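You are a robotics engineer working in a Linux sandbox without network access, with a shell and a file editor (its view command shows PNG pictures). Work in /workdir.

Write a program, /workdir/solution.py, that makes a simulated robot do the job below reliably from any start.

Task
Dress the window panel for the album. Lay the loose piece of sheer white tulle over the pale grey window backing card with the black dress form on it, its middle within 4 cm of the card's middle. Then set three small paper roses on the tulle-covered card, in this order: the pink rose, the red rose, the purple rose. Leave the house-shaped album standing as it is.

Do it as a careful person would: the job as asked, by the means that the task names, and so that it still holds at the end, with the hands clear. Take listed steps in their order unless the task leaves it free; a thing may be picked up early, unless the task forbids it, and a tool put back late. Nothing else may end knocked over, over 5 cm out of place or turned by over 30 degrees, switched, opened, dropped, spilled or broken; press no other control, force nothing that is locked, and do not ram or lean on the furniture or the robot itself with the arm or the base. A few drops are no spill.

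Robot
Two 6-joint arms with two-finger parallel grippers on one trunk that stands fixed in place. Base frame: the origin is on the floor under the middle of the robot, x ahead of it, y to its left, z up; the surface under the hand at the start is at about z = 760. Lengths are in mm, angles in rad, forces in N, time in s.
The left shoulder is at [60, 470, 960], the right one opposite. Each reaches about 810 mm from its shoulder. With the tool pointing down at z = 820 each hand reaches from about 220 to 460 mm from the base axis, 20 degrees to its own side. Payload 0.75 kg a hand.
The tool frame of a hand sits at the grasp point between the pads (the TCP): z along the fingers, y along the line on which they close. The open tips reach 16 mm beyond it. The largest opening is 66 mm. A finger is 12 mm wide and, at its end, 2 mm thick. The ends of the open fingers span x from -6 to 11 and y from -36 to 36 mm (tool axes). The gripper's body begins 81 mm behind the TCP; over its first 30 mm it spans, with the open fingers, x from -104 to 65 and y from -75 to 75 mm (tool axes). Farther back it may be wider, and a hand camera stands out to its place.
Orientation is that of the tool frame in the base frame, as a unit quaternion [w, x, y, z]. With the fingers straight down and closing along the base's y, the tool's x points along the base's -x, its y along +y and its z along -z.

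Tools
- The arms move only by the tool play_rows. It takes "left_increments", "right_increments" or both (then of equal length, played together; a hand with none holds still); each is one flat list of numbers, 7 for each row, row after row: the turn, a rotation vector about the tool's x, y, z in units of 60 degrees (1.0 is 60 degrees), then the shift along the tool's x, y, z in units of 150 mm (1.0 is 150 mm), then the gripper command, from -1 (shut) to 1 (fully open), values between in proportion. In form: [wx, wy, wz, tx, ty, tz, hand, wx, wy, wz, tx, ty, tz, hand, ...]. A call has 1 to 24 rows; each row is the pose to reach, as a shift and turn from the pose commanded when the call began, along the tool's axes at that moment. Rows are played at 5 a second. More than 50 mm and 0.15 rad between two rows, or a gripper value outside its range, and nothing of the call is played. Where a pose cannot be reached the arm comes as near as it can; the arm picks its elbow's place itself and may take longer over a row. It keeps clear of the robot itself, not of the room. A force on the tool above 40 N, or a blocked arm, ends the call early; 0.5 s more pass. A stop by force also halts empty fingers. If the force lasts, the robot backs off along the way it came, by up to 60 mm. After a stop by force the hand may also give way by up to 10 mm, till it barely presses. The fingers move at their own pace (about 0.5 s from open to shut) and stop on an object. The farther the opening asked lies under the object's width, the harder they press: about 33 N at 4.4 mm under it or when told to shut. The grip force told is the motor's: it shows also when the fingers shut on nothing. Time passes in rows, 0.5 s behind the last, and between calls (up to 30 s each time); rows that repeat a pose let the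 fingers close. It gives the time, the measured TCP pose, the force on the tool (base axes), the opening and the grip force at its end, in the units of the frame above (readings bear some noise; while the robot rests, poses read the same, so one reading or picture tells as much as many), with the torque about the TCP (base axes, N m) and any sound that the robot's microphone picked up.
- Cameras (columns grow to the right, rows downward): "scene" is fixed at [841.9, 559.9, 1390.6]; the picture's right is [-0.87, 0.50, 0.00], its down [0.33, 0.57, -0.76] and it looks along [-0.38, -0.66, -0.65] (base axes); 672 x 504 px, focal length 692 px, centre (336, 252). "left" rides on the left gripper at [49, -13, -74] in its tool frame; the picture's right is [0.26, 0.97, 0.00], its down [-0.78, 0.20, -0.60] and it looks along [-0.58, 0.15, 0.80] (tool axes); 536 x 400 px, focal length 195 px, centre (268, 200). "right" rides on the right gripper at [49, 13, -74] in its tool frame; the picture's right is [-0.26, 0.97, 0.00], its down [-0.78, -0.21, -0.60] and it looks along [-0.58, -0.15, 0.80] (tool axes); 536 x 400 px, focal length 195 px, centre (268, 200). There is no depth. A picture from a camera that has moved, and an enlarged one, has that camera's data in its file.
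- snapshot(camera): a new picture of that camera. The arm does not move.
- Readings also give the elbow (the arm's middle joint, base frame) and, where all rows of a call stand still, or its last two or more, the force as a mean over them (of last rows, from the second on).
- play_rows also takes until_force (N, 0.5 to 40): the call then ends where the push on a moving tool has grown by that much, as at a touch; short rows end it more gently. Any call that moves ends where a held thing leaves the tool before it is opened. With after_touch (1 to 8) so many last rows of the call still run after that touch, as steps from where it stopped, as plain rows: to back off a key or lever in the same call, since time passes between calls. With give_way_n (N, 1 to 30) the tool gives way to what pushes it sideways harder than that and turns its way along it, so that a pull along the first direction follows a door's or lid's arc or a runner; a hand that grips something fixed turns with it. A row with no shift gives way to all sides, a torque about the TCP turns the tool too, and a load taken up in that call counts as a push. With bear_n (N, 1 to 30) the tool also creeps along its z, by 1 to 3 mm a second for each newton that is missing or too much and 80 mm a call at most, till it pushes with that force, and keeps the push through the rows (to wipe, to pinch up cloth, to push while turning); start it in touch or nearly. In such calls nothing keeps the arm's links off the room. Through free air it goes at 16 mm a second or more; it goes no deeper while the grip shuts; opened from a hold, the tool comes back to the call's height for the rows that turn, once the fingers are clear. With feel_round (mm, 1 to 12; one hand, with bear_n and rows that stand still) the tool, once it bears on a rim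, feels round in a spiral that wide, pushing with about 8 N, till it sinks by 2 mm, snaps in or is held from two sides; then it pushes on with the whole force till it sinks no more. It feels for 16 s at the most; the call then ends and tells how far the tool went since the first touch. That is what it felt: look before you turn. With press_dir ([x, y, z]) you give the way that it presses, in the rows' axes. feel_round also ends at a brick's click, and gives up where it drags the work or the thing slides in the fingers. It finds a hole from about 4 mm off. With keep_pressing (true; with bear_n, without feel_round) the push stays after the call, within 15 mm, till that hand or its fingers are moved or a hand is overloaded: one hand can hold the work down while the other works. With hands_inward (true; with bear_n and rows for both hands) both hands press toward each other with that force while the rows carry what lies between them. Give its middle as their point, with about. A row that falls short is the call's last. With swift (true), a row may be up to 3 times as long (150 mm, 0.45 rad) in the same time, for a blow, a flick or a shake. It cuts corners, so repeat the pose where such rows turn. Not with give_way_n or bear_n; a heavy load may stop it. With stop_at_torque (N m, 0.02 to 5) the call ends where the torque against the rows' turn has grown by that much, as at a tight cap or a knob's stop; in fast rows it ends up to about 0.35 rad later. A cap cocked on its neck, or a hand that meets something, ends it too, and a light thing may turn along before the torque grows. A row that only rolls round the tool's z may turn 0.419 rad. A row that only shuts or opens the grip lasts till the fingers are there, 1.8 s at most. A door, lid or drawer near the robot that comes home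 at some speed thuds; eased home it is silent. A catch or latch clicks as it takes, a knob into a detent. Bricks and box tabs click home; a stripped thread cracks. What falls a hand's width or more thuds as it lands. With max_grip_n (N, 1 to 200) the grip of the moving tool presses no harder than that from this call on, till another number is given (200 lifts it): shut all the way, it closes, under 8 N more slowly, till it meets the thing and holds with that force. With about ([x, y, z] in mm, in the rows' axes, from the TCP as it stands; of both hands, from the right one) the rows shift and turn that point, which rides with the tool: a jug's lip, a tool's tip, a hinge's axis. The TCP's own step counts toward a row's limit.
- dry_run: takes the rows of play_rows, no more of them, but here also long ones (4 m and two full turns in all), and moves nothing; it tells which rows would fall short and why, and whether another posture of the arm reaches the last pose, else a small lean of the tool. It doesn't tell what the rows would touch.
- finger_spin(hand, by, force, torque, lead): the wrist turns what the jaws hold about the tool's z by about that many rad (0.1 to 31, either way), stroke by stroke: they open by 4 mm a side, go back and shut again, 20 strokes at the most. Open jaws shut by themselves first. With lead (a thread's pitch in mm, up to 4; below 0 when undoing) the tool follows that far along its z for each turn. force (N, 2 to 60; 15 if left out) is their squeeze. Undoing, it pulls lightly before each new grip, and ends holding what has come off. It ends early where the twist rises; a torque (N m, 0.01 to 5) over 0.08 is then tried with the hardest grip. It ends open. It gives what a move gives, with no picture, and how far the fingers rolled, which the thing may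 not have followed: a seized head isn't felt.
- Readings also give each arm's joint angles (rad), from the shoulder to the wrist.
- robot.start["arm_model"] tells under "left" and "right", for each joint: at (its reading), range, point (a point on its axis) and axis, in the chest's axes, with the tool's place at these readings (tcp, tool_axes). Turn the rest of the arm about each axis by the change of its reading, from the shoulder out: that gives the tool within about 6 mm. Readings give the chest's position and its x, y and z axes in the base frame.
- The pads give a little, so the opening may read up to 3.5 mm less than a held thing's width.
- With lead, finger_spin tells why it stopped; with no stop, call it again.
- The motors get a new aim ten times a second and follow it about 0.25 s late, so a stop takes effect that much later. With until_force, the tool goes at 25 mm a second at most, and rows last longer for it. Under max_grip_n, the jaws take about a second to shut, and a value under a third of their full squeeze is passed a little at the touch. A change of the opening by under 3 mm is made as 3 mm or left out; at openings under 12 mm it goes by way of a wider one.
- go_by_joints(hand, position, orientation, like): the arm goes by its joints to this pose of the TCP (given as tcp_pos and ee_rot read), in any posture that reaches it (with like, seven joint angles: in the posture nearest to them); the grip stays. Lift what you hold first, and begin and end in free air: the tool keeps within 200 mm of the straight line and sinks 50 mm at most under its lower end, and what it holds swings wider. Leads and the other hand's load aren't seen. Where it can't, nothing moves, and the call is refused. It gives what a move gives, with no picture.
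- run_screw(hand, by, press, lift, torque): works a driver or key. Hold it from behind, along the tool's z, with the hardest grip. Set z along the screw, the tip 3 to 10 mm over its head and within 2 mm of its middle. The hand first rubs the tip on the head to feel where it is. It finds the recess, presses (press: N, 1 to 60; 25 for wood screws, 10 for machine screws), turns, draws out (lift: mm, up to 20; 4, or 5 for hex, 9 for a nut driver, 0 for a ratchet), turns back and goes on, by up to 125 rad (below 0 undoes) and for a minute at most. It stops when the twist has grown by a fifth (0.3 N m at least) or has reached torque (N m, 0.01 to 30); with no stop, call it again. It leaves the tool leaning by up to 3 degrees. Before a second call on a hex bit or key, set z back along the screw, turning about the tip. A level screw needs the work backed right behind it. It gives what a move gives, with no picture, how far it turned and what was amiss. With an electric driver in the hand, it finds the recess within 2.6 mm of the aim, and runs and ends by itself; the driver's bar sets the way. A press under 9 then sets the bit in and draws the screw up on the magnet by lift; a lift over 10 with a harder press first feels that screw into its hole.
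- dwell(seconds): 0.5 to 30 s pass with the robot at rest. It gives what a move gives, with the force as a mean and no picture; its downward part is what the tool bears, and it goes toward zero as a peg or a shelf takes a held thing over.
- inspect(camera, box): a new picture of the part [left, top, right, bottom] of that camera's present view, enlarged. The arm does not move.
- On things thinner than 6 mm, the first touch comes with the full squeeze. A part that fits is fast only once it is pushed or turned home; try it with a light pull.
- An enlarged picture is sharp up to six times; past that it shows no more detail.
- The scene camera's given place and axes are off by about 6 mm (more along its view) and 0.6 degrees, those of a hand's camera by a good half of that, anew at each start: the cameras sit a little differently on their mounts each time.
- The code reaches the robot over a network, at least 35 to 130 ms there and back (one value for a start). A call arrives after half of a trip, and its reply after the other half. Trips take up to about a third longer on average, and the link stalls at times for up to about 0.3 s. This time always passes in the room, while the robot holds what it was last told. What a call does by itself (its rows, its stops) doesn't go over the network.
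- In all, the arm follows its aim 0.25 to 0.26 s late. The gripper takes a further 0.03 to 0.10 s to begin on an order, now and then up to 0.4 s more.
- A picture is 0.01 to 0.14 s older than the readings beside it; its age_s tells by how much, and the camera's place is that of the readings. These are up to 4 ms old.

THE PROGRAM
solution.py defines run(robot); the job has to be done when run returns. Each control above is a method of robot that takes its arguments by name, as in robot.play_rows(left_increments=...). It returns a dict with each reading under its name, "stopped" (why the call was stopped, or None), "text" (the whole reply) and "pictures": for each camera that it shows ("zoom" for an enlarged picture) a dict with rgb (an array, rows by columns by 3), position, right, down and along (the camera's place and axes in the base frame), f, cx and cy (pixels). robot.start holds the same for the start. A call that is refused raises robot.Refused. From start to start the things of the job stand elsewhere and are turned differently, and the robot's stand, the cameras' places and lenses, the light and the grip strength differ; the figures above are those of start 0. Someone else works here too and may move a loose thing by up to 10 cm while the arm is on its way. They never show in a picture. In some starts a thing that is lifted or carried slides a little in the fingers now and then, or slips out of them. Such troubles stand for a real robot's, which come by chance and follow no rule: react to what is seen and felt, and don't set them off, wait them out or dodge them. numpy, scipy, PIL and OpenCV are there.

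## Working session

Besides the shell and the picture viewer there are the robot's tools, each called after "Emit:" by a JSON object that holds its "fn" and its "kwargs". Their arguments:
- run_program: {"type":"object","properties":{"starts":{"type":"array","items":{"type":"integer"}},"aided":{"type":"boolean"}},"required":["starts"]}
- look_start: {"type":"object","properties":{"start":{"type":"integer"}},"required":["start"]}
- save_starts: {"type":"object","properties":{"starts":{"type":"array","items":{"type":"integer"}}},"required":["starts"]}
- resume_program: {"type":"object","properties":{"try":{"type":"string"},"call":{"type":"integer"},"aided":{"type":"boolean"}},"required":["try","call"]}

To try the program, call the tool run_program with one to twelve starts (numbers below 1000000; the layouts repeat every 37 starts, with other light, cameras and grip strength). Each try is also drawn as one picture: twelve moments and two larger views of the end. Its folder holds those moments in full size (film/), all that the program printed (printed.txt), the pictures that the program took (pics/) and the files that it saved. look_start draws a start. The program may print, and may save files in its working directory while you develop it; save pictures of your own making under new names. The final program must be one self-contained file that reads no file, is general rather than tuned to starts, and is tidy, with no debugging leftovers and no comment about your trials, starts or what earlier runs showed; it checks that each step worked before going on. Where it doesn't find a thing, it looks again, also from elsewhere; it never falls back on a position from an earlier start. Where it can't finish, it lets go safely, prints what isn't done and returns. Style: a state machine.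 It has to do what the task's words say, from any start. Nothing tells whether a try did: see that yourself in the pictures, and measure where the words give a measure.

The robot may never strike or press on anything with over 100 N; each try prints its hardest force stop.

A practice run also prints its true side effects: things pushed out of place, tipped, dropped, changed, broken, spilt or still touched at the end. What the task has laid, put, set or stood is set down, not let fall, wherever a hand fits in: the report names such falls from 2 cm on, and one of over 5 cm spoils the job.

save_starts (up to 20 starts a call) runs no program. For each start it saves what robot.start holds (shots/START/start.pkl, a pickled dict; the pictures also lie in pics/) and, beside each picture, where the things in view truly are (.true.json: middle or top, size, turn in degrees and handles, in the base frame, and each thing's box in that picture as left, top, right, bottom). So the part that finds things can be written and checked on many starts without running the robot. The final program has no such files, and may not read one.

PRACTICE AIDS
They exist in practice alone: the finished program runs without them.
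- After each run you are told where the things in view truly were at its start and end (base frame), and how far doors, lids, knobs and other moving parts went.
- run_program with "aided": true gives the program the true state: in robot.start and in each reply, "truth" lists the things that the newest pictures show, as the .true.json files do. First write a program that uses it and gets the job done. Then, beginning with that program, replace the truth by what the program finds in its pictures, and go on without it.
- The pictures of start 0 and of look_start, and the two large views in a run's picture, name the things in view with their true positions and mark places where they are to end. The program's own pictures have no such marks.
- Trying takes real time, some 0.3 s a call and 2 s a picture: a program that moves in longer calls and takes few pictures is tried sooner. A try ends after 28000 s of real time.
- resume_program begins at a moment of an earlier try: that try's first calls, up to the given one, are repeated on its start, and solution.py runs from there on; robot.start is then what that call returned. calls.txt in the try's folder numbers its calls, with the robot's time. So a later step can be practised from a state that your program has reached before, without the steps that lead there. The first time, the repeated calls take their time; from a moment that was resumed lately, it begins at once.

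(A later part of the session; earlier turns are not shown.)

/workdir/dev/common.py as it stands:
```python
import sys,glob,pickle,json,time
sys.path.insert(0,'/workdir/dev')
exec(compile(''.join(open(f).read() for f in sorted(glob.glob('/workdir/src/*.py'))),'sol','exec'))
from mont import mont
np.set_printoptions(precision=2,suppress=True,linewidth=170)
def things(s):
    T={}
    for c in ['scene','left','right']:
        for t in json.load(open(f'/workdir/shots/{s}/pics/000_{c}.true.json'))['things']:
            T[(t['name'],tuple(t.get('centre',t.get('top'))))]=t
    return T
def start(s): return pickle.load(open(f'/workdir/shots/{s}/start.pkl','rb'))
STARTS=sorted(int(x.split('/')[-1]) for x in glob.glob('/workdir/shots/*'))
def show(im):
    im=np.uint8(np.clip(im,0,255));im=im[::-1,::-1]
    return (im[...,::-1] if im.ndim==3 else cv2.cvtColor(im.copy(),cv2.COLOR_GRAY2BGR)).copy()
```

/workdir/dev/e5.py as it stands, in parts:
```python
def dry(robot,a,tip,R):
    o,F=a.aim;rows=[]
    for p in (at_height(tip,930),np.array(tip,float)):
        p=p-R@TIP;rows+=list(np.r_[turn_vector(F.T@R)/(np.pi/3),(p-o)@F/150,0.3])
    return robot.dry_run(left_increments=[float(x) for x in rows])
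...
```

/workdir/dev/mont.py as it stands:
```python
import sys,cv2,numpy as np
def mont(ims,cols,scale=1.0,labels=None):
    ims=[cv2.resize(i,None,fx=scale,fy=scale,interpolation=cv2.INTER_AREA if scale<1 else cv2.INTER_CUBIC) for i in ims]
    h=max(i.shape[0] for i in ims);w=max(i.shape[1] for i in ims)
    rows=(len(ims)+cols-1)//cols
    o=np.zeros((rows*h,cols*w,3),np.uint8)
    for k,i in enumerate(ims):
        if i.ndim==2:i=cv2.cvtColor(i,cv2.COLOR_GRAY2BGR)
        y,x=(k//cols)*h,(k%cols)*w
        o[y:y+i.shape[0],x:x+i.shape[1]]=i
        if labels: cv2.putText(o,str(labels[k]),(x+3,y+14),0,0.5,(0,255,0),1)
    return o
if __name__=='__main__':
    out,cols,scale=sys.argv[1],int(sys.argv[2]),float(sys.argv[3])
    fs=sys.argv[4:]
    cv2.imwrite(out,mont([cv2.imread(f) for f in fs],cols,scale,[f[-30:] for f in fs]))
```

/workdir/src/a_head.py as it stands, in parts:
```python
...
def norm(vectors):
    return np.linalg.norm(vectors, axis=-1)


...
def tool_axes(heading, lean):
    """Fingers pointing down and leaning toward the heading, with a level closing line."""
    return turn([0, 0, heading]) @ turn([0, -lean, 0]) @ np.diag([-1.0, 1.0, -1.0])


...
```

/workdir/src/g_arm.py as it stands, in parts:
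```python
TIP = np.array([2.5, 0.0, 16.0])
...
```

View /workdir/dev/m1.png

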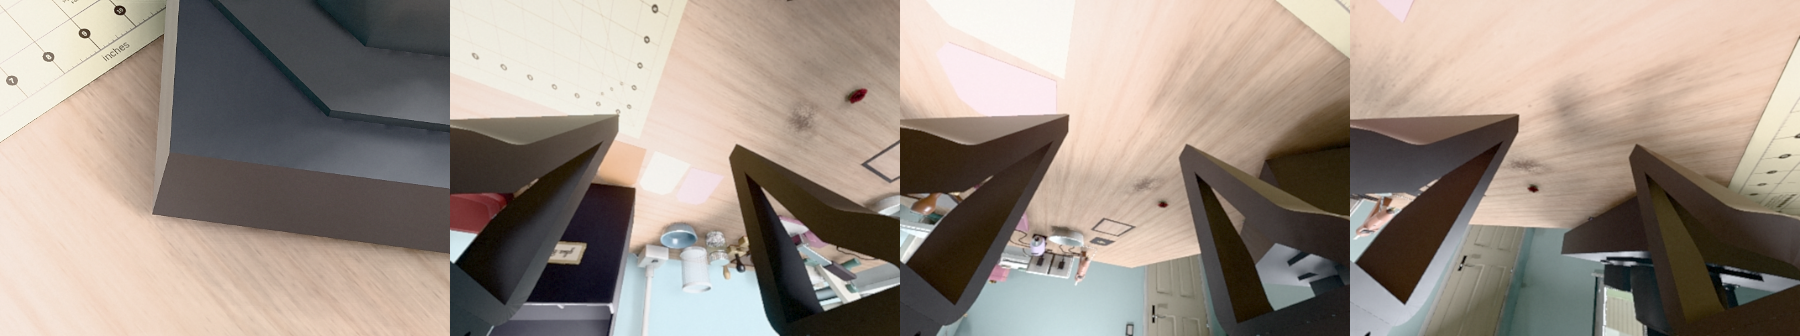

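```bash
cd /workdir; cat > dev/t_plat.py <<'E'
from common import *
import re
D=[d for d in pickle.load(open('runs/009_start2/dry.pkl','rb')) if 'joint' not in d[3]]
ok=np.array(['every' in d[3] for d in D]);w=43
def pts(w):
    P=[]
    for s in(-1,1):
        y=w/2
        for x0,x1,y1,z in((-4,9,y+3,16),(-9,13,y+14,-10),(-15,17,y+28,-35),(-20,20,y+40,-55),(-30,20,max(y+42,52),-81),(-35,35,max(y+42,52),-111)):
            P+=[(x0,s*y1,z),(x1,s*y1,z)]
        P+=[(-104,s*24,-95),(-104,s*24,-125),(-70,s*24,-85)]
    P+=[(42,-26,-66),(42,0,-66),(62,-28,-70),(62,-2,-70),(68,-30,-88),(68,-2,-88)]
    return np.array(P,float)
def clear(P,X,Y,Z):
    d=np.stack([P[...,0]-X,abs(P[...,1])-Y,P[...,2]-Z],-1);a=norm(np.maximum(d,0))+np.minimum(d.max(-1),0)
    d=np.stack([norm(P[...,:2]-[60,470])-75,P[...,2]-980],-1);b=norm(np.maximum(d,0))+np.minimum(d.max(-1),0)
    return np.minimum(a,b)
W=np.array([d[0]+(pts(w)-TIP)@tool_axes(d[1],d[2]).T for d in D])
for X,Y,Z in((180,600,833),(175,600,833),(185,600,833),(180,590,833),(180,610,833),(180,600,840)):
    c=clear(W,X,Y,Z).min(1);e=[((c>m)!=ok).sum() for m in range(-10,20)];print(X,Y,Z,min(e),np.argmin(e)-10,'max fail',c[~ok].max().round(),'min ok',c[ok].min().round())
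C=clear(W,180,600,833);c=C.min(1)
for i in np.argsort(c):
    if (ok[i] and c[i]<4) or (not ok[i] and c[i]>0):print(ok[i],c[i].round(),pts(w)[C[i].argmin()],np.round(D[i][0][:2]),np.degrees(D[i][1:3]).round(),re.findall(r'short by (\d+)',D[i][3]))
E
python3 dev/t_plat.py
```

```text
180 600 833 10 4 max fail 19.0 min ok -5.0
175 600 833 8 4 max fail 22.0 min ok -2.0
185 600 833 18 3 max fail 18.0 min ok -9.0
180 590 833 20 4 max fail 19.0 min ok -5.0
180 610 833 14 -1 max fail 19.0 min ok -5.0
180 600 840 11 3 max fail 14.0 min ok -7.0
True -5.0 [ 62. -28. -70.] [253. 184.] [-41.  16.] []
True -4.0 [  9.  -24.5  16. ] [186. 167.] [ -8. -22.] []
True -2.0 [-20.   61.5 -55. ] [246. 560.] [103. -11.] []
True -2.0 [-20.   61.5 -55. ] [251. 188.] [117. -15.] []
True -1.0 [ 20.   61.5 -55. ] [246. 242.] [45. 13.] []
True 0.0 [-20.  -61.5 -55. ] [250. 450.] [-117.   -8.] []
False 0.0 [ 17.  -49.5 -35. ] [ 91. 642.] [ 38. -11.] ['51']
False 0.0 [-20.  -61.5 -55. ] [152. 652.] [-34.   1.] ['42']
False 1.0 [ 17.  -49.5 -35. ] [ 73. 648.] [24. -9.] ['47']
False 1.0 [ 20.  -61.5 -55. ] [128. 653.] [29. -2.] ['38']
True 1.0 [-30.  -63.5 -81. ] [167. 690.] [-66. -27.] []
False 1.0 [ 20.  -61.5 -55. ] [236. 610.] [-59.  -3.] ['9']
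False 1.0 [-20.  -61.5 -55. ] [233. 356.] [-132.    2.] ['11']
False 1.0 [ 17.   49.5 -35. ] [145. 639.] [131.  -8.] ['46']
False 1.0 [ 20.   61.5 -55. ] [177. 645.] [149. -24.] ['40']
False 1.0 [ 20.   61.5 -55. ] [235. 443.] [73. -4.] ['25']
False 1.0 [ 20.  -61.5 -55. ] [ 67. 622.] [80. -5.] ['43']
False 1.0 [-20.  -61.5 -55. ] [133. 676.] [-33. -17.] ['24']
False 2.0 [ 17.  -49.5 -35. ] [119. 616.] [ 71. -18.] ['73']
False 2.0 [ 20.   61.5 -55. ] [ 97. 657.] [160. -10.] ['27']
False 2.0 [ 20.   61.5 -55. ] [205. 650.] [156. -16.] ['5']
False 2.0 [-20.  -61.5 -55. ] [136. 631.] [-71.   8.] ['39']
False 3.0 [-20.  -61.5 -55. ] [218. 648.] [-80. -10.] ['22']
False 3.0 [-20.   61.5 -55. ] [229. 610.] [110.  23.] ['8']
False 7.0 [-20.  -61.5 -55. ] [158. 648.] [-52.  14.] ['16']
False 14.0 [-104.  -24.  -95.] [237. 490.] [-150.    9.] ['5']
False 19.0 [-70.  24. -85.] [273. 404.] [141.  -9.] ['19']
```

```bash
cd /workdir; ls; ls src dev runs; wc -l src/*.py; cat src/a_head.py src/b_card.py src/c_match.py
```

```text
dev
pics
runs
shots
solution.py
src
start0
dev:
005_start0.png
005_start37.png
an1.py
an2.py
an3.py
an4.py
common.py
devlog.py
e1.py
e2.py
e3.py
e4.py
e5.py
e_prep.py
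lib0.py
m1.png
m2.png
mont.py
poses11.pkl
poses15.pkl
poses21.pkl
summ.py
t_card.py
t_lag.py
t_model.py
t_plat.py
t_reg.py
t_tips.py
v.py

runs:
003_start2
004_start0
005_start0
005_start37
006_start11
006_start15
006_start21
007_start21
008_start11
008_start15
008_start21
009_start2

src:
a_head.py
b_card.py
c_match.py
f_kin.py
g_arm.py
h_eyes.py
  120 src/a_head.py
   61 src/b_card.py
   51 src/c_match.py
   43 src/f_kin.py
   91 src/g_arm.py
  138 src/h_eyes.py
  504 total
"""Dress the window panel: lay the tulle over the card, then set the pink, red and purple roses on it."""
import cv2
import numpy as np
from scipy.optimize import least_squares
from scipy.spatial.transform import Rotation

TABLE_Z = 760.0
CARD_Z = TABLE_Z + 3.0
CARD_SIZE = np.array([92.0, 116.0])
TULLE_SIZE = np.array([82.0, 108.0])
ROSE_WIDTH = 20.5
ROSE_Z = 5.5
ROSE_ORDER = ("pink", "red", "purple")
FULL_OPENING = 66.0


# ---------------------------------------------------------------- geometry

def turn(vector):
    return Rotation.from_rotvec(vector).as_matrix()


def turn_vector(matrix):
    return Rotation.from_matrix(matrix).as_rotvec()


def plane_turn(angle):
    return np.array([[np.cos(angle), -np.sin(angle)], [np.sin(angle), np.cos(angle)]])


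def wrap(angle):
    return (angle + np.pi) % (2 * np.pi) - np.pi


def norm(vectors):
    return np.linalg.norm(vectors, axis=-1)


def at_height(xy, z):
    xy = np.asarray(xy, float)[..., :2]
    return np.concatenate([xy, np.full(xy.shape[:-1] + (1,), float(z))], axis=-1)


def tool_axes(heading, lean):
    """Fingers pointing down and leaning toward the heading, with a level closing line."""
    return turn([0, 0, heading]) @ turn([0, -lean, 0]) @ np.diag([-1.0, 1.0, -1.0])


def blur(image, sigma):
    return cv2.GaussianBlur(np.float32(image), (0, 0), sigma)


def masked_blur(image, mask, sigma):
    weight = np.float32(mask)
    total = np.maximum(blur(weight, sigma), 1e-4)
    if image.ndim == 3:
        weight, total = weight[..., None], total[..., None]
    return blur(image * weight, sigma) / total


def disc(radius):
    size = 2 * int(round(radius)) + 1
    return cv2.getStructuringElement(cv2.MORPH_ELLIPSE, (size, size))


def grow(mask, radius):
    return cv2.dilate(np.uint8(mask), disc(radius)) > 0


class Grid:
    """A square raster on the table: rows run along the base's x, columns along its y."""

    def __init__(self, centre, half, step):
        self.step = step
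        self.size = 2 * int(round(half / step)) + 1
        self.origin = np.asarray(centre, float)[:2] - step * (self.size // 2)
        self.xy = self.place(np.moveaxis(np.indices((self.size, self.size)), 0, -1))

    def place(self, cell):
        return self.origin + self.step * np.asarray(cell, float)

    def cell(self, xy):
        return (np.asarray(xy, float)[..., :2] - self.origin) / self.step


class View:
    """A picture with its camera. `hidden` marks the pixels that show the robot itself."""

    def __init__(self, picture):
        self.rgb = np.ascontiguousarray(picture["rgb"])
        self.position = np.array(picture["position"], float)
        axes = np.array([picture["right"], picture["down"], picture["along"]], float).T
        self.axes = Rotation.from_matrix(axes).as_matrix()
        self.focal = float(picture["f"])
        self.centre = np.array([picture["cx"], picture["cy"]], float) - 0.5
        self.hidden = np.zeros(self.rgb.shape[:2], bool)

    def project(self, points, pose=None):
        position, axes = pose or (self.position, self.axes)
        local = (np.asarray(points, float) - position) @ axes
        return self.centre + self.focal * local[..., :2] / np.maximum(local[..., 2:], 1e-2)

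    def rays(self, pixels, axes=None):
        local = at_height((np.asarray(pixels, float) - self.centre) / self.focal, 1.0)
        return local @ (self.axes if axes is None else axes).T

    def ground(self, pixels, z, pose=None):
        position, axes = pose or (self.position, self.axes)
        rays = self.rays(pixels, axes)
        return position + rays * (z - position[2]) / np.minimum(rays[..., 2:], -1e-3)

    def from_above(self, grid, z):
        """The picture redrawn on the grid: colours, where they are valid, and mm per pixel."""
        pixels = np.float32(np.clip(self.project(at_height(grid.xy, z)), -1e4, 1e4))
        along_x, along_y = (np.gradient(pixels, axis=axis) / grid.step for axis in (0, 1))
        area = np.abs(along_x[..., 0] * along_y[..., 1] - along_x[..., 1] * along_y[..., 0])
        coarseness = np.maximum(norm(along_x), norm(along_y)) / np.maximum(area, 1e-6)
        colours = cv2.remap(blur(self.rgb, 0.6), pixels, None, cv2.INTER_LINEAR)
        valid = cv2.remap(np.uint8(~self.hidden) * 255, pixels, None, cv2.INTER_LINEAR) == 255
        return colours, valid, coarseness


# ---------------------------------------------------------------- finding the card

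FORM_OFFSET = -22.7
FORM_PROFILE = [(46, 1.1), (37, 1.3), (31, 12.5), (28, 13.5), (22, 10), (15, 7), (10, 8), (3, 12.5),
                (-5, 14), (-8, 14), (-8.1, 2.2), (-33, 2.2), (-33.1, 5), (-35, 5)]


def drawn(outline, angle, half, step):
    """A filled outline (mm), turned by the angle, on a raster of the given half size."""
    size = 2 * int(half / step) + 1
    cells = np.asarray(outline, float) @ plane_turn(angle).T / step + size // 2
    canvas = np.zeros((3 * size, 3 * size), np.float32)
    cv2.fillPoly(canvas, [np.int32(np.round((3 * cells[:, ::-1] + 1) * 16))], 1.0, shift=4)
    return cv2.resize(canvas, (size, size), interpolation=cv2.INTER_AREA)


def rectangle(size):
    return np.array([[1, 1], [1, -1], [-1, -1], [-1, 1]]) * np.asarray(size) / 2


def correlate(image, kernel):
    return cv2.filter2D(np.float32(image), -1, np.float32(kernel), borderType=cv2.BORDER_CONSTANT)


def masked_match(image, valid, pattern, window, noise, least_seen):
    """Normalised correlation with the pattern, over the valid part of its window."""
    weight = np.float32(valid)
    count = np.maximum(correlate(weight, window), 1.0)
    mean_image = correlate(weight * image, window) / count
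    mean_pattern = correlate(weight, window * pattern) / count
    cross = correlate(weight * image, window * pattern) / count - mean_image * mean_pattern
    spread_image = np.maximum(correlate(weight * image ** 2, window) / count - mean_image ** 2, 0)
    spread_pattern = np.maximum(correlate(weight, window * pattern ** 2) / count - mean_pattern ** 2, 1e-4)
    score = cross / np.sqrt((spread_image + noise ** 2) * spread_pattern)
    seen = np.minimum(count / window.sum(), correlate(weight, window * pattern) / (window * pattern).sum())
    return np.where(seen > least_seen, score, 0.0)


def find_card(view, near, reach, angles=np.radians(np.arange(0, 360, 10))):
    """Middle, angle and match score of the card, found by the dress form printed on it."""
    form = [(u, FORM_OFFSET + v) for u, v in FORM_PROFILE]
    form += [(u, FORM_OFFSET - v) for u, v in reversed(FORM_PROFILE)]
    surround = rectangle([88, 66]) + [0, FORM_OFFSET + 4]
    best = (np.asarray(near, float)[:2], 0.0, 0.0)
    for step, half in ((3.0, reach + 80), (1.0, 110)):
        grid = Grid(best[0], half, step)
        colours, valid, _ = view.from_above(grid, CARD_Z)
        grey = colours.mean(axis=2)
        paper = cv2.morphologyEx(grey, cv2.MORPH_CLOSE, disc(20 / step))
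        ink = blur((paper - grey) / (paper + 20), 1.0)
        best = (best[0], 0.0, 0.0)
        for angle in angles:
            pattern = blur(drawn(form, angle, 75, step), 1.0)
            score = masked_match(ink, valid, pattern, drawn(surround, angle, 75, step), 0.06, 0.55)
            cell = np.unravel_index(score.argmax(), score.shape)
            if score[cell] > best[2]:
                best = (grid.place(cell), wrap(angle), float(score[cell]))
        angles = best[1] + np.radians(np.add.outer([0, 180], np.arange(-7.5, 8, 1.5))).ravel()
    return best


# ---------------------------------------------------------------- matching two views of the table

def table_texture(view, grid, sigma):
    colours, valid, coarseness = view.from_above(grid, TABLE_Z + 1)
    valid &= coarseness < 2.5 * sigma
    shade = np.log(colours.mean(axis=2) + 25)
    cells = sigma / grid.step
    return masked_blur(shade, valid, cells) - masked_blur(shade, valid, 4 * cells), valid


def common_spots(first, second, grid, reach):
    """Where two textures show the same spots of the table, searched within the reach (mm)."""
    (texture_a, valid_a), (texture_b, valid_b) = first, second
    texture_b = np.float32(texture_b * valid_b)
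    half, span = int(15 / grid.step), int(np.ceil(reach / grid.step))
    usable = cv2.erode(np.uint8(valid_a & valid_b), np.ones((2 * half + 1,) * 2, np.uint8)) > 0
    edge = half + span
    cells_a, cells_b = [], []
    for row in range(edge, grid.size - edge, half):
        for col in range(edge, grid.size - edge, half):
            patch = texture_a[row - half:row + half + 1, col - half:col + half + 1]
            if not usable[row, col] or patch.std() < 0.003:
                continue
            area = texture_b[row - edge:row + edge + 1, col - edge:col + edge + 1]
            score = cv2.matchTemplate(area, patch, cv2.TM_CCOEFF_NORMED)
            i, j = np.unravel_index(score.argmax(), score.shape)
            if score[i, j] < 0.7 or not (0 < i < 2 * span and 0 < j < 2 * span):
                continue
            peak = score[i - 1:i + 2, j - 1:j + 2]
            slope = np.array([peak[2, 1] - peak[0, 1], peak[1, 2] - peak[1, 0]]) / 2
            skew = (peak[0, 2] + peak[2, 0] - peak[0, 0] - peak[2, 2]) / 4
            bend = np.array([[2 * peak[1, 1] - peak[0, 1] - peak[2, 1], skew],
                             [skew, 2 * peak[1, 1] - peak[1, 0] - peak[1, 2]]])
            weak, strong = np.linalg.eigvalsh(bend)
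            if weak > 0.15 * strong:
                cells_a.append((row, col))
                cells_b.append((row + i - span, col + j - span) + np.linalg.solve(bend, slope))
    return [at_height(grid.place(np.reshape(cells, (-1, 2))), TABLE_Z + 1) for cells in (cells_a, cells_b)]


def robust_fit(misfit, guess, spread, rounds=8):
    """Parameters with a zero-mean prior that make the misfit small, where outliers count little."""
    scaled = guess / spread
    for _ in range(rounds):
        error = misfit(scaled * spread)
        slopes = np.array([misfit((scaled + 1e-3 * unit) * spread) - error for unit in np.eye(len(spread))]) / 1e-3
        weighted = slopes / (1 + (error / 2) ** 2)
        scaled = scaled - np.linalg.solve(weighted @ slopes.T + np.eye(len(spread)), weighted @ error + scaled)
    return scaled * spread
```

```bash
cd /workdir; cat src/f_kin.py src/g_arm.py src/h_eyes.py
```

```text
# ---------------------------------------------------------------- the arm

TOOL_IN_WRIST = np.array([[0.0, 0.0, 1.0], [0.0, 1.0, 0.0], [-1.0, 0.0, 0.0]])


def about(axis, angle):
    i, j = (axis + 1) % 3, (axis + 2) % 3
    matrix = np.eye(3)
    matrix[i, i] = matrix[j, j] = np.cos(angle)
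    matrix[j, i] = np.sin(angle)
    matrix[i, j] = -matrix[j, i]
    return matrix


class Linkage:
    """Joints: waist, upper arm's dip, elbow's bend, forearm's roll, wrist's bend, tool's roll."""

    def __init__(self, start, side):
        model = start["arm_model"][side]
        points = np.array(model["point"], float)
        self.shoulder = points[1] + start["chest position"]
        self.upper = norm(points[3] - points[1])
        self.fore = norm(points[5] - points[3])
        self.hand = norm(model["tcp"] - points[5])

    def pose(self, joints):
        upper = about(2, joints[0]) @ about(1, joints[1])
        fore = upper @ about(1, joints[2])
        axes = fore @ about(0, joints[3]) @ about(1, joints[4]) @ about(0, joints[5]) @ TOOL_IN_WRIST
        return self.shoulder + self.upper * upper[:, 0] + self.fore * fore[:, 0] + self.hand * axes[:, 2], axes

    def joints(self, position, axes):
        wrist = position - self.hand * axes[:, 2] - self.shoulder
        waist = np.arctan2(wrist[1], wrist[0])
        cosine = (wrist @ wrist - self.upper ** 2 - self.fore ** 2) / (2 * self.upper * self.fore)
        elbow = np.arccos(np.clip(cosine, -1, 1))
        dip = -np.arctan2(wrist[2], norm(wrist[:2]))
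        dip -= np.arctan2(self.fore * np.sin(elbow), self.upper + self.fore * np.cos(elbow))
        rest = (about(2, waist) @ about(1, dip + elbow)).T @ axes @ TOOL_IN_WRIST.T
        return np.array([waist, dip, elbow, np.arctan2(rest[1, 0], -rest[2, 0]),
                         np.arccos(np.clip(rest[0, 0], -1, 1)), np.arctan2(rest[0, 1], rest[0, 2])])


TIP = np.array([2.5, 0.0, 16.0])
TIP_HALF_WIDTH = 6.0
ROWS_PER_CALL = 24


class Arm:
    """One arm, moved by the true place of its fingertips, with the joints' errors and friction made up for."""

    def __init__(self, robot, side):
        self.robot, self.side = robot, side
        self.linkage = Linkage(robot.start, side)
        self.joint_error = np.zeros(6)
        self.lead_trim = np.zeros((2, 6))
        self.asked_opening = FULL_OPENING
        self.take_in(robot.start)
        self.aim = self.reading
        camera = View(robot.start["pictures"][side])
        position, axes = self.reading
        self.mount = (camera.position - position) @ axes, axes.T @ camera.axes

    def take_in(self, reply):
        w, x, y, z = reply[self.side + "_ee_rot"]
        self.reading = np.array(reply[self.side + "_tcp_pos"], float), Rotation.from_quat([x, y, z, w]).as_matrix()
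        self.joints = self.linkage.joints(*self.reading)
        self.opening = reply[self.side + "_gripper_width"]

    @property
    def axes(self):
        return self.linkage.pose(self.joints + self.joint_error)[1]

    @property
    def tip(self):
        position, axes = self.linkage.pose(self.joints + self.joint_error)
        return position + axes @ TIP

    def leads(self, joints):
        """How far each joint's aim has to lie ahead for the joint to turn backward, or forward."""
        lever = (self.linkage.upper * np.cos(joints[1]) + self.linkage.fore * np.cos(joints[1] + joints[2])) / 450
        backward = [-0.0025, 0.005 - 0.033 * lever, -0.011, -0.003, -0.006, -0.002]
        forward = [0.0025, 0.023 - 0.010 * lever, 0.007, 0.003, 0.003, 0.002]
        return np.array([backward, forward]) + self.lead_trim

    def play(self, aims, **options):
        """Play the aims (poses as the motors read them). False if the arm was stopped or fell short."""
        for first in range(0, len(aims), ROWS_PER_CALL):
            chunk = aims[first:first + ROWS_PER_CALL]
            origin, frame = self.aim
            rows = [np.r_[turn_vector(frame.T @ axes) / (np.pi / 3), (position - origin) @ frame / 150,
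                          2 * self.asked_opening / FULL_OPENING - 1] for position, axes in chunk]
            reply = self.robot.play_rows(**{self.side + "_increments": np.ravel(rows).tolist()}, **options)
            self.take_in(reply)
            if reply["stopped"] or "out of reach" in reply["text"]:
                note("halted", reply["text"].split("\n")[-2:])
                self.aim = self.reading
                return False
            self.aim = chunk[-1]
        return True

    def follow(self, path):
        """Follow a list of true joint angles, one for each row."""
        begin = last = self.joints
        backward, forward = self.leads(last)
        share = np.clip((self.linkage.joints(*self.aim) - last - backward) / (forward - backward), 0, 1)
        aims = [self.aim]
        for joints in np.array(path) - self.joint_error:
            backward, forward = self.leads(joints)
            share = np.clip(share + (joints - last) / 0.002, 0, 1)
            aims += between(aims[-1], self.linkage.pose(joints + backward + share * (forward - backward)), 48, 0.14)
            last = joints
        if not self.play(aims[1:] + aims[-1:]):
            return False
        return True

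    def move(self, tip, axes, pace=25.0):
        """Go straight to the pose at this pace (mm a row)."""
        poses = between((self.tip, self.axes), (np.asarray(tip, float), axes), pace, 0.1)
        return self.follow([self.linkage.joints(point - frame @ TIP, frame) for point, frame in poses])

    def grip(self, opening, force=200.0, rows=2):
        self.asked_opening = opening
        return self.play([self.aim] * rows, max_grip_n=force)


def between(begin, end, shift, angle):
    """Poses after the first up to the second, no farther apart than the shift and the angle."""
    swing = turn_vector(begin[1].T @ end[1])
    count = int(max(1, np.ceil(norm(end[0] - begin[0]) / shift), np.ceil(norm(swing) / angle)))
    return [(begin[0] + part * (end[0] - begin[0]), begin[1] @ turn(part * swing))
            for part in np.arange(1, count + 1) / count]


# ---------------------------------------------------------------- cameras and their calibration

def tip_corners(opening):
    """The fingertips' corners that stand out most in a hand picture, in the tool frame."""
    return np.array([TIP + [TIP_HALF_WIDTH, side * (opening / 2 + 1.2), 0] for side in (-1, 1)])


def find_tip_corners(view, expected):
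    """Pixels of the two dark fingertips' corners, or None unless both stand against something bright."""
    grey = cv2.resize(blur(view.rgb.mean(axis=2), 0.5), None, fx=3, fy=3, interpolation=cv2.INTER_CUBIC)
    corners = []
    for side, pixel in zip((-1, 1), expected):
        left, top = np.int32(3 * (pixel - 18))
        crop = grey[top:top + 108, left:left + 108]
        dark, bright = np.percentile(crop, [1, 80])
        if bright < 110 or dark > 0.45 * bright:
            return None
        finger = cv2.morphologyEx(np.uint8(crop < (dark + bright) / 2), cv2.MORPH_OPEN, disc(2))
        count, labels, stats, _ = cv2.connectedComponentsWithStats(finger)
        if count < 2:
            return None
        rows, cols = np.nonzero(labels == 1 + stats[1:, cv2.CC_STAT_AREA].argmax())
        apex = np.argmax(-rows - 0.6 * side * cols)
        if not (3 < rows[apex] < 104 and 3 < cols[apex] < 104):
            return None
        corners.append((np.array([left + cols[apex], top + rows[apex]]) - 1) / 3)
    return np.array(corners)


class Eyes:
    """Takes pictures, and fits the errors of joints and cameras so that all pictures agree on the table."""

    JOINTS, MOUNT_TURN, MOUNT_SHIFT = slice(0, 6), slice(6, 9), slice(9, 12)
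    SCENE_TURN, SCENE_SHIFT = slice(12, 15), slice(15, 18)
    SPREAD = np.r_[np.radians([1.2, 1, 1, 4, 2.5, 4]), [0.006] * 3, [3.0] * 3, [0.01] * 3, [7.0] * 3]

    def __init__(self, robot, arm):
        self.robot, self.arm = robot, arm
        self.errors = np.zeros(len(self.SPREAD))
        self.ties = []
        self.tip_sightings = []
        self.overview = self.adopt(robot.start["pictures"]["scene"])

    def mount(self, errors):
        position, axes = self.arm.mount
        return position + errors[self.MOUNT_SHIFT], turn(errors[self.MOUNT_TURN]) @ axes

    def camera_pose(self, view, errors):
        if view.joints is None:
            return view.stated[0] + errors[self.SCENE_SHIFT], turn(errors[self.SCENE_TURN]) @ view.stated[1]
        position, axes = self.arm.linkage.pose(view.joints + errors[self.JOINTS])
        offset, mount_axes = self.mount(errors)
        return position + axes @ offset, axes @ mount_axes

    def adopt(self, picture, on_hand=False):
        view = View(picture)
        view.stated, view.joints, view.opening = (view.position, view.axes), None, self.arm.opening
        if on_hand:
            axes = view.axes @ self.arm.mount[1].T
            view.joints = self.arm.linkage.joints(view.position - axes @ self.arm.mount[0], axes)
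        return self.correct(view)

    def correct(self, view):
        view.position, view.axes = self.camera_pose(view, self.errors)
        if view.joints is not None:
            view.hidden = self.fingers_in(view)
        return view

    def fingers_in(self, view):
        mask = np.zeros(view.rgb.shape[:2], np.uint8)
        for side in (-1, 1):
            edges = np.array([[8.5, 0, 16], [20, 36, -40], [-22, 0, -50], [-4, 0, 16]]) + [0, view.opening / 2, 0]
            apex, outer, inner, heel = view.project(edges * [1, side, 1], self.mount(self.errors))
            outer, inner = apex + 5 * (outer - apex), heel + 5 * (inner - heel)
            cv2.fillPoly(mask, [np.int32([apex, outer, outer + [0, 900], inner, heel])], 1)
        return grow(mask, 3 if self.tip_sightings else 10)

    def hand(self):
        return self.adopt(self.robot.snapshot(camera=self.arm.side)["pictures"][self.arm.side], on_hand=True)

    def scene(self):
        return self.adopt(self.robot.snapshot(camera="scene")["pictures"]["scene"])

    def zoom(self, xy, radius):
        """An enlarged scene picture that takes in this radius (mm) round a spot of the table."""
        overview, spot = self.correct(self.overview), at_height(xy, TABLE_Z)
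        size = np.array(overview.rgb.shape[1::-1], float)
        half = size * np.clip(overview.focal * radius / norm(spot - overview.position) / size[1], 1 / 12, 0.49)
        middle = np.clip(overview.project(spot), half, size - half)
        box = [int(edge) for edge in np.r_[middle - half, middle + half]]
        return self.adopt(self.robot.inspect(camera="scene", box=box)["pictures"]["zoom"])

    def misfit(self, errors):
        poses = {view: self.camera_pose(view, errors) for view in {view for tie in self.ties for view in tie[:2]}}
        parts = [np.zeros(0)]
        for first, second, pixels_a, pixels_b, tolerance in self.ties:
            gap = first.ground(pixels_a, TABLE_Z + 1.3, poses[first]) - second.ground(pixels_b, TABLE_Z + 1.3, poses[second])
            parts.append(gap[:, :2].ravel() / tolerance)
        for view, pixels in self.tip_sightings:
            parts.append((view.project(tip_corners(view.opening), self.mount(errors)) - pixels).ravel() / 0.7)
        return np.concatenate(parts)

    def refit(self, views, rounds=6):
        self.errors = robust_fit(self.misfit, self.errors, self.SPREAD, rounds)
        self.arm.joint_error = self.errors[self.JOINTS]
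        for view in views:
            self.correct(view)

    def note_fingertips(self, view):
        pixels = find_tip_corners(view, view.project(tip_corners(view.opening), self.mount(self.errors)))
        if pixels is not None:
            self.tip_sightings.append((view, pixels))

    def tie_by_card(self, first, card_a, second, card_b):
        marks = np.array([[35, FORM_OFFSET], [-25, FORM_OFFSET]])
        pixels = [view.project(at_height(middle + marks @ plane_turn(angle).T, CARD_Z))
                  for view, (middle, angle, _) in ((first, card_a), (second, card_b))]
        self.ties.append((first, second, *pixels, 3.0))

    def tie_by_texture(self, views, centre):
        """Refit on ever more and finer matches between the views; gives the number of them that agree."""
        for half, reach, sigma, tolerance in ((130, 11, 3.0, 3.0), (200, 7, 2.0, 1.5), (200, 4, 1.5, 1.0)):
            grid = Grid(centre, half, 1.25)
            textures = [table_texture(view, grid, sigma) for view in views]
            ties = []
            for a in range(len(views)):
                for b in range(a):
                    spots_a, spots_b = common_spots(textures[a], textures[b], grid, reach)
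                    if len(spots_a) >= 6:
                        keep = np.unique(np.linspace(0, len(spots_a) - 1, 16).astype(int))
                        ties.append((views[a], views[b], views[a].project(spots_a[keep]), views[b].project(spots_b[keep]), tolerance))
            if not ties:
                return 0
            self.ties = ties
            self.refit(views)
        return int((np.abs(self.misfit(self.errors)) < 1.5).sum()) // 2
```

```bash
cd /workdir; cat dev/common.py dev/devlog.py dev/e_prep.py dev/t_plat.py dev/mont.py; nproc; free -g
```

```text
import sys,glob,pickle,json,time
sys.path.insert(0,'/workdir/dev')
exec(compile(''.join(open(f).read() for f in sorted(glob.glob('/workdir/src/*.py'))),'sol','exec'))
from mont import mont
np.set_printoptions(precision=2,suppress=True,linewidth=170)
def things(s):
    T={}
    for c in ['scene','left','right']:
        for t in json.load(open(f'/workdir/shots/{s}/pics/000_{c}.true.json'))['things']:
            T[(t['name'],tuple(t.get('centre',t.get('top'))))]=t
    return T
def start(s): return pickle.load(open(f'/workdir/shots/{s}/start.pkl','rb'))
STARTS=sorted(int(x.split('/')[-1]) for x in glob.glob('/workdir/shots/*'))
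def show(im):
    im=np.uint8(np.clip(im,0,255));im=im[::-1,::-1]
    return (im[...,::-1] if im.ndim==3 else cv2.cvtColor(im.copy(),cv2.COLOR_GRAY2BGR)).copy()


import pickle
np.set_printoptions(precision=1,suppress=True,linewidth=200)
_LOG=open('log.txt','w')
def note(*a):
    print(*[round(float(x),2) if isinstance(x,(float,np.floating)) else x for x in a],file=_LOG,flush=True)
def tt(robot):
    for t in robot.last['truth']:
        if t['name']=='tulle piece': return t
class Spy:
    def __init__(s,r): s.r=r;s.start=r.start;s.last=r.start;s.Refused=r.Refused
    def __getattr__(s,n):
        def f(**k):
            s.last=getattr(s.r,n)(**k);return s.last
        return f
def prep(robot):
    o=Arm(robot,'right');o.move(at_height(o.tip,1050),o.axes,35);o.move([330,-470,1050],tool_axes(0,0),35)
    a=Arm(robot,'left');E=Eyes(robot,a)
    card=find_card(E.overview,[450,0],300)
    S=E.zoom(card[0],190);V=[S];c=card[0]
    for off,h,l,z in(([-70,50],-45,10,890),([-130,0],-10,15,860),([-70,120],-80,20,850),([-50,60],-48,35,830)):
        a.move(at_height(c+off,z),tool_axes(np.radians(h),np.radians(l)))
        v=E.hand();V.append(v);E.note_fingertips(v)
        cs=find_card(S,c,40,[card[1]]);cv=find_card(v,c,50,card[1]+np.radians([-10,0,10]))
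        note('card',cs,cv,len(E.tip_sightings))
        if cv[2]>.7:E.tie_by_card(S,cs,v,cv);E.refit(V)
        note(np.degrees(E.errors[:6]),E.errors[9:12])
    n=E.tie_by_texture(V,c);note('cal',n,len(E.misfit(E.errors))//2,np.degrees(E.errors[:6]),E.errors[9:12],find_card(S,c,40,[card[1]]))
    return a,E,V
from common import *
import re
D=[d for d in pickle.load(open('runs/009_start2/dry.pkl','rb')) if 'joint' not in d[3]]
ok=np.array(['every' in d[3] for d in D]);w=43
def pts(w):
    P=[]
    for s in(-1,1):
        y=w/2
        for x0,x1,y1,z in((-4,9,y+3,16),(-9,13,y+14,-10),(-15,17,y+28,-35),(-20,20,y+40,-55),(-30,20,max(y+42,52),-81),(-35,35,max(y+42,52),-111)):
            P+=[(x0,s*y1,z),(x1,s*y1,z)]
        P+=[(-104,s*24,-95),(-104,s*24,-125),(-70,s*24,-85)]
    P+=[(42,-26,-66),(42,0,-66),(62,-28,-70),(62,-2,-70),(68,-30,-88),(68,-2,-88)]
    return np.array(P,float)
def clear(P,X,Y,Z):
    d=np.stack([P[...,0]-X,abs(P[...,1])-Y,P[...,2]-Z],-1);a=norm(np.maximum(d,0))+np.minimum(d.max(-1),0)
    d=np.stack([norm(P[...,:2]-[60,470])-75,P[...,2]-980],-1);b=norm(np.maximum(d,0))+np.minimum(d.max(-1),0)
    return np.minimum(a,b)
W=np.array([d[0]+(pts(w)-TIP)@tool_axes(d[1],d[2]).T for d in D])
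for X,Y,Z in((180,600,833),(175,600,833),(185,600,833),(180,590,833),(180,610,833),(180,600,840)):
    c=clear(W,X,Y,Z).min(1);e=[((c>m)!=ok).sum() for m in range(-10,20)];print(X,Y,Z,min(e),np.argmin(e)-10,'max fail',c[~ok].max().round(),'min ok',c[ok].min().round())
C=clear(W,180,600,833);c=C.min(1)
for i in np.argsort(c):
    if (ok[i] and c[i]<4) or (not ok[i] and c[i]>0):print(ok[i],c[i].round(),pts(w)[C[i].argmin()],np.round(D[i][0][:2]),np.degrees(D[i][1:3]).round(),re.findall(r'short by (\d+)',D[i][3]))
import sys,cv2,numpy as np
def mont(ims,cols,scale=1.0,labels=None):
    ims=[cv2.resize(i,None,fx=scale,fy=scale,interpolation=cv2.INTER_AREA if scale<1 else cv2.INTER_CUBIC) for i in ims]
    h=max(i.shape[0] for i in ims);w=max(i.shape[1] for i in ims)
    rows=(len(ims)+cols-1)//cols
    o=np.zeros((rows*h,cols*w,3),np.uint8)
    for k,i in enumerate(ims):
        if i.ndim==2:i=cv2.cvtColor(i,cv2.COLOR_GRAY2BGR)
        y,x=(k//cols)*h,(k%cols)*w
        o[y:y+i.shape[0],x:x+i.shape[1]]=i
        if labels: cv2.putText(o,str(labels[k]),(x+3,y+14),0,0.5,(0,255,0),1)
    return o
if __name__=='__main__':
    out,cols,scale=sys.argv[1],int(sys.argv[2]),float(sys.argv[3])
    fs=sys.argv[4:]
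    cv2.imwrite(out,mont([cv2.imread(f) for f in fs],cols,scale,[f[-30:] for f in fs]))
2
               total        used        free      shared  buff/cache   available
Mem:               3           0           3           0           0           3
Swap:              0           0           0
```

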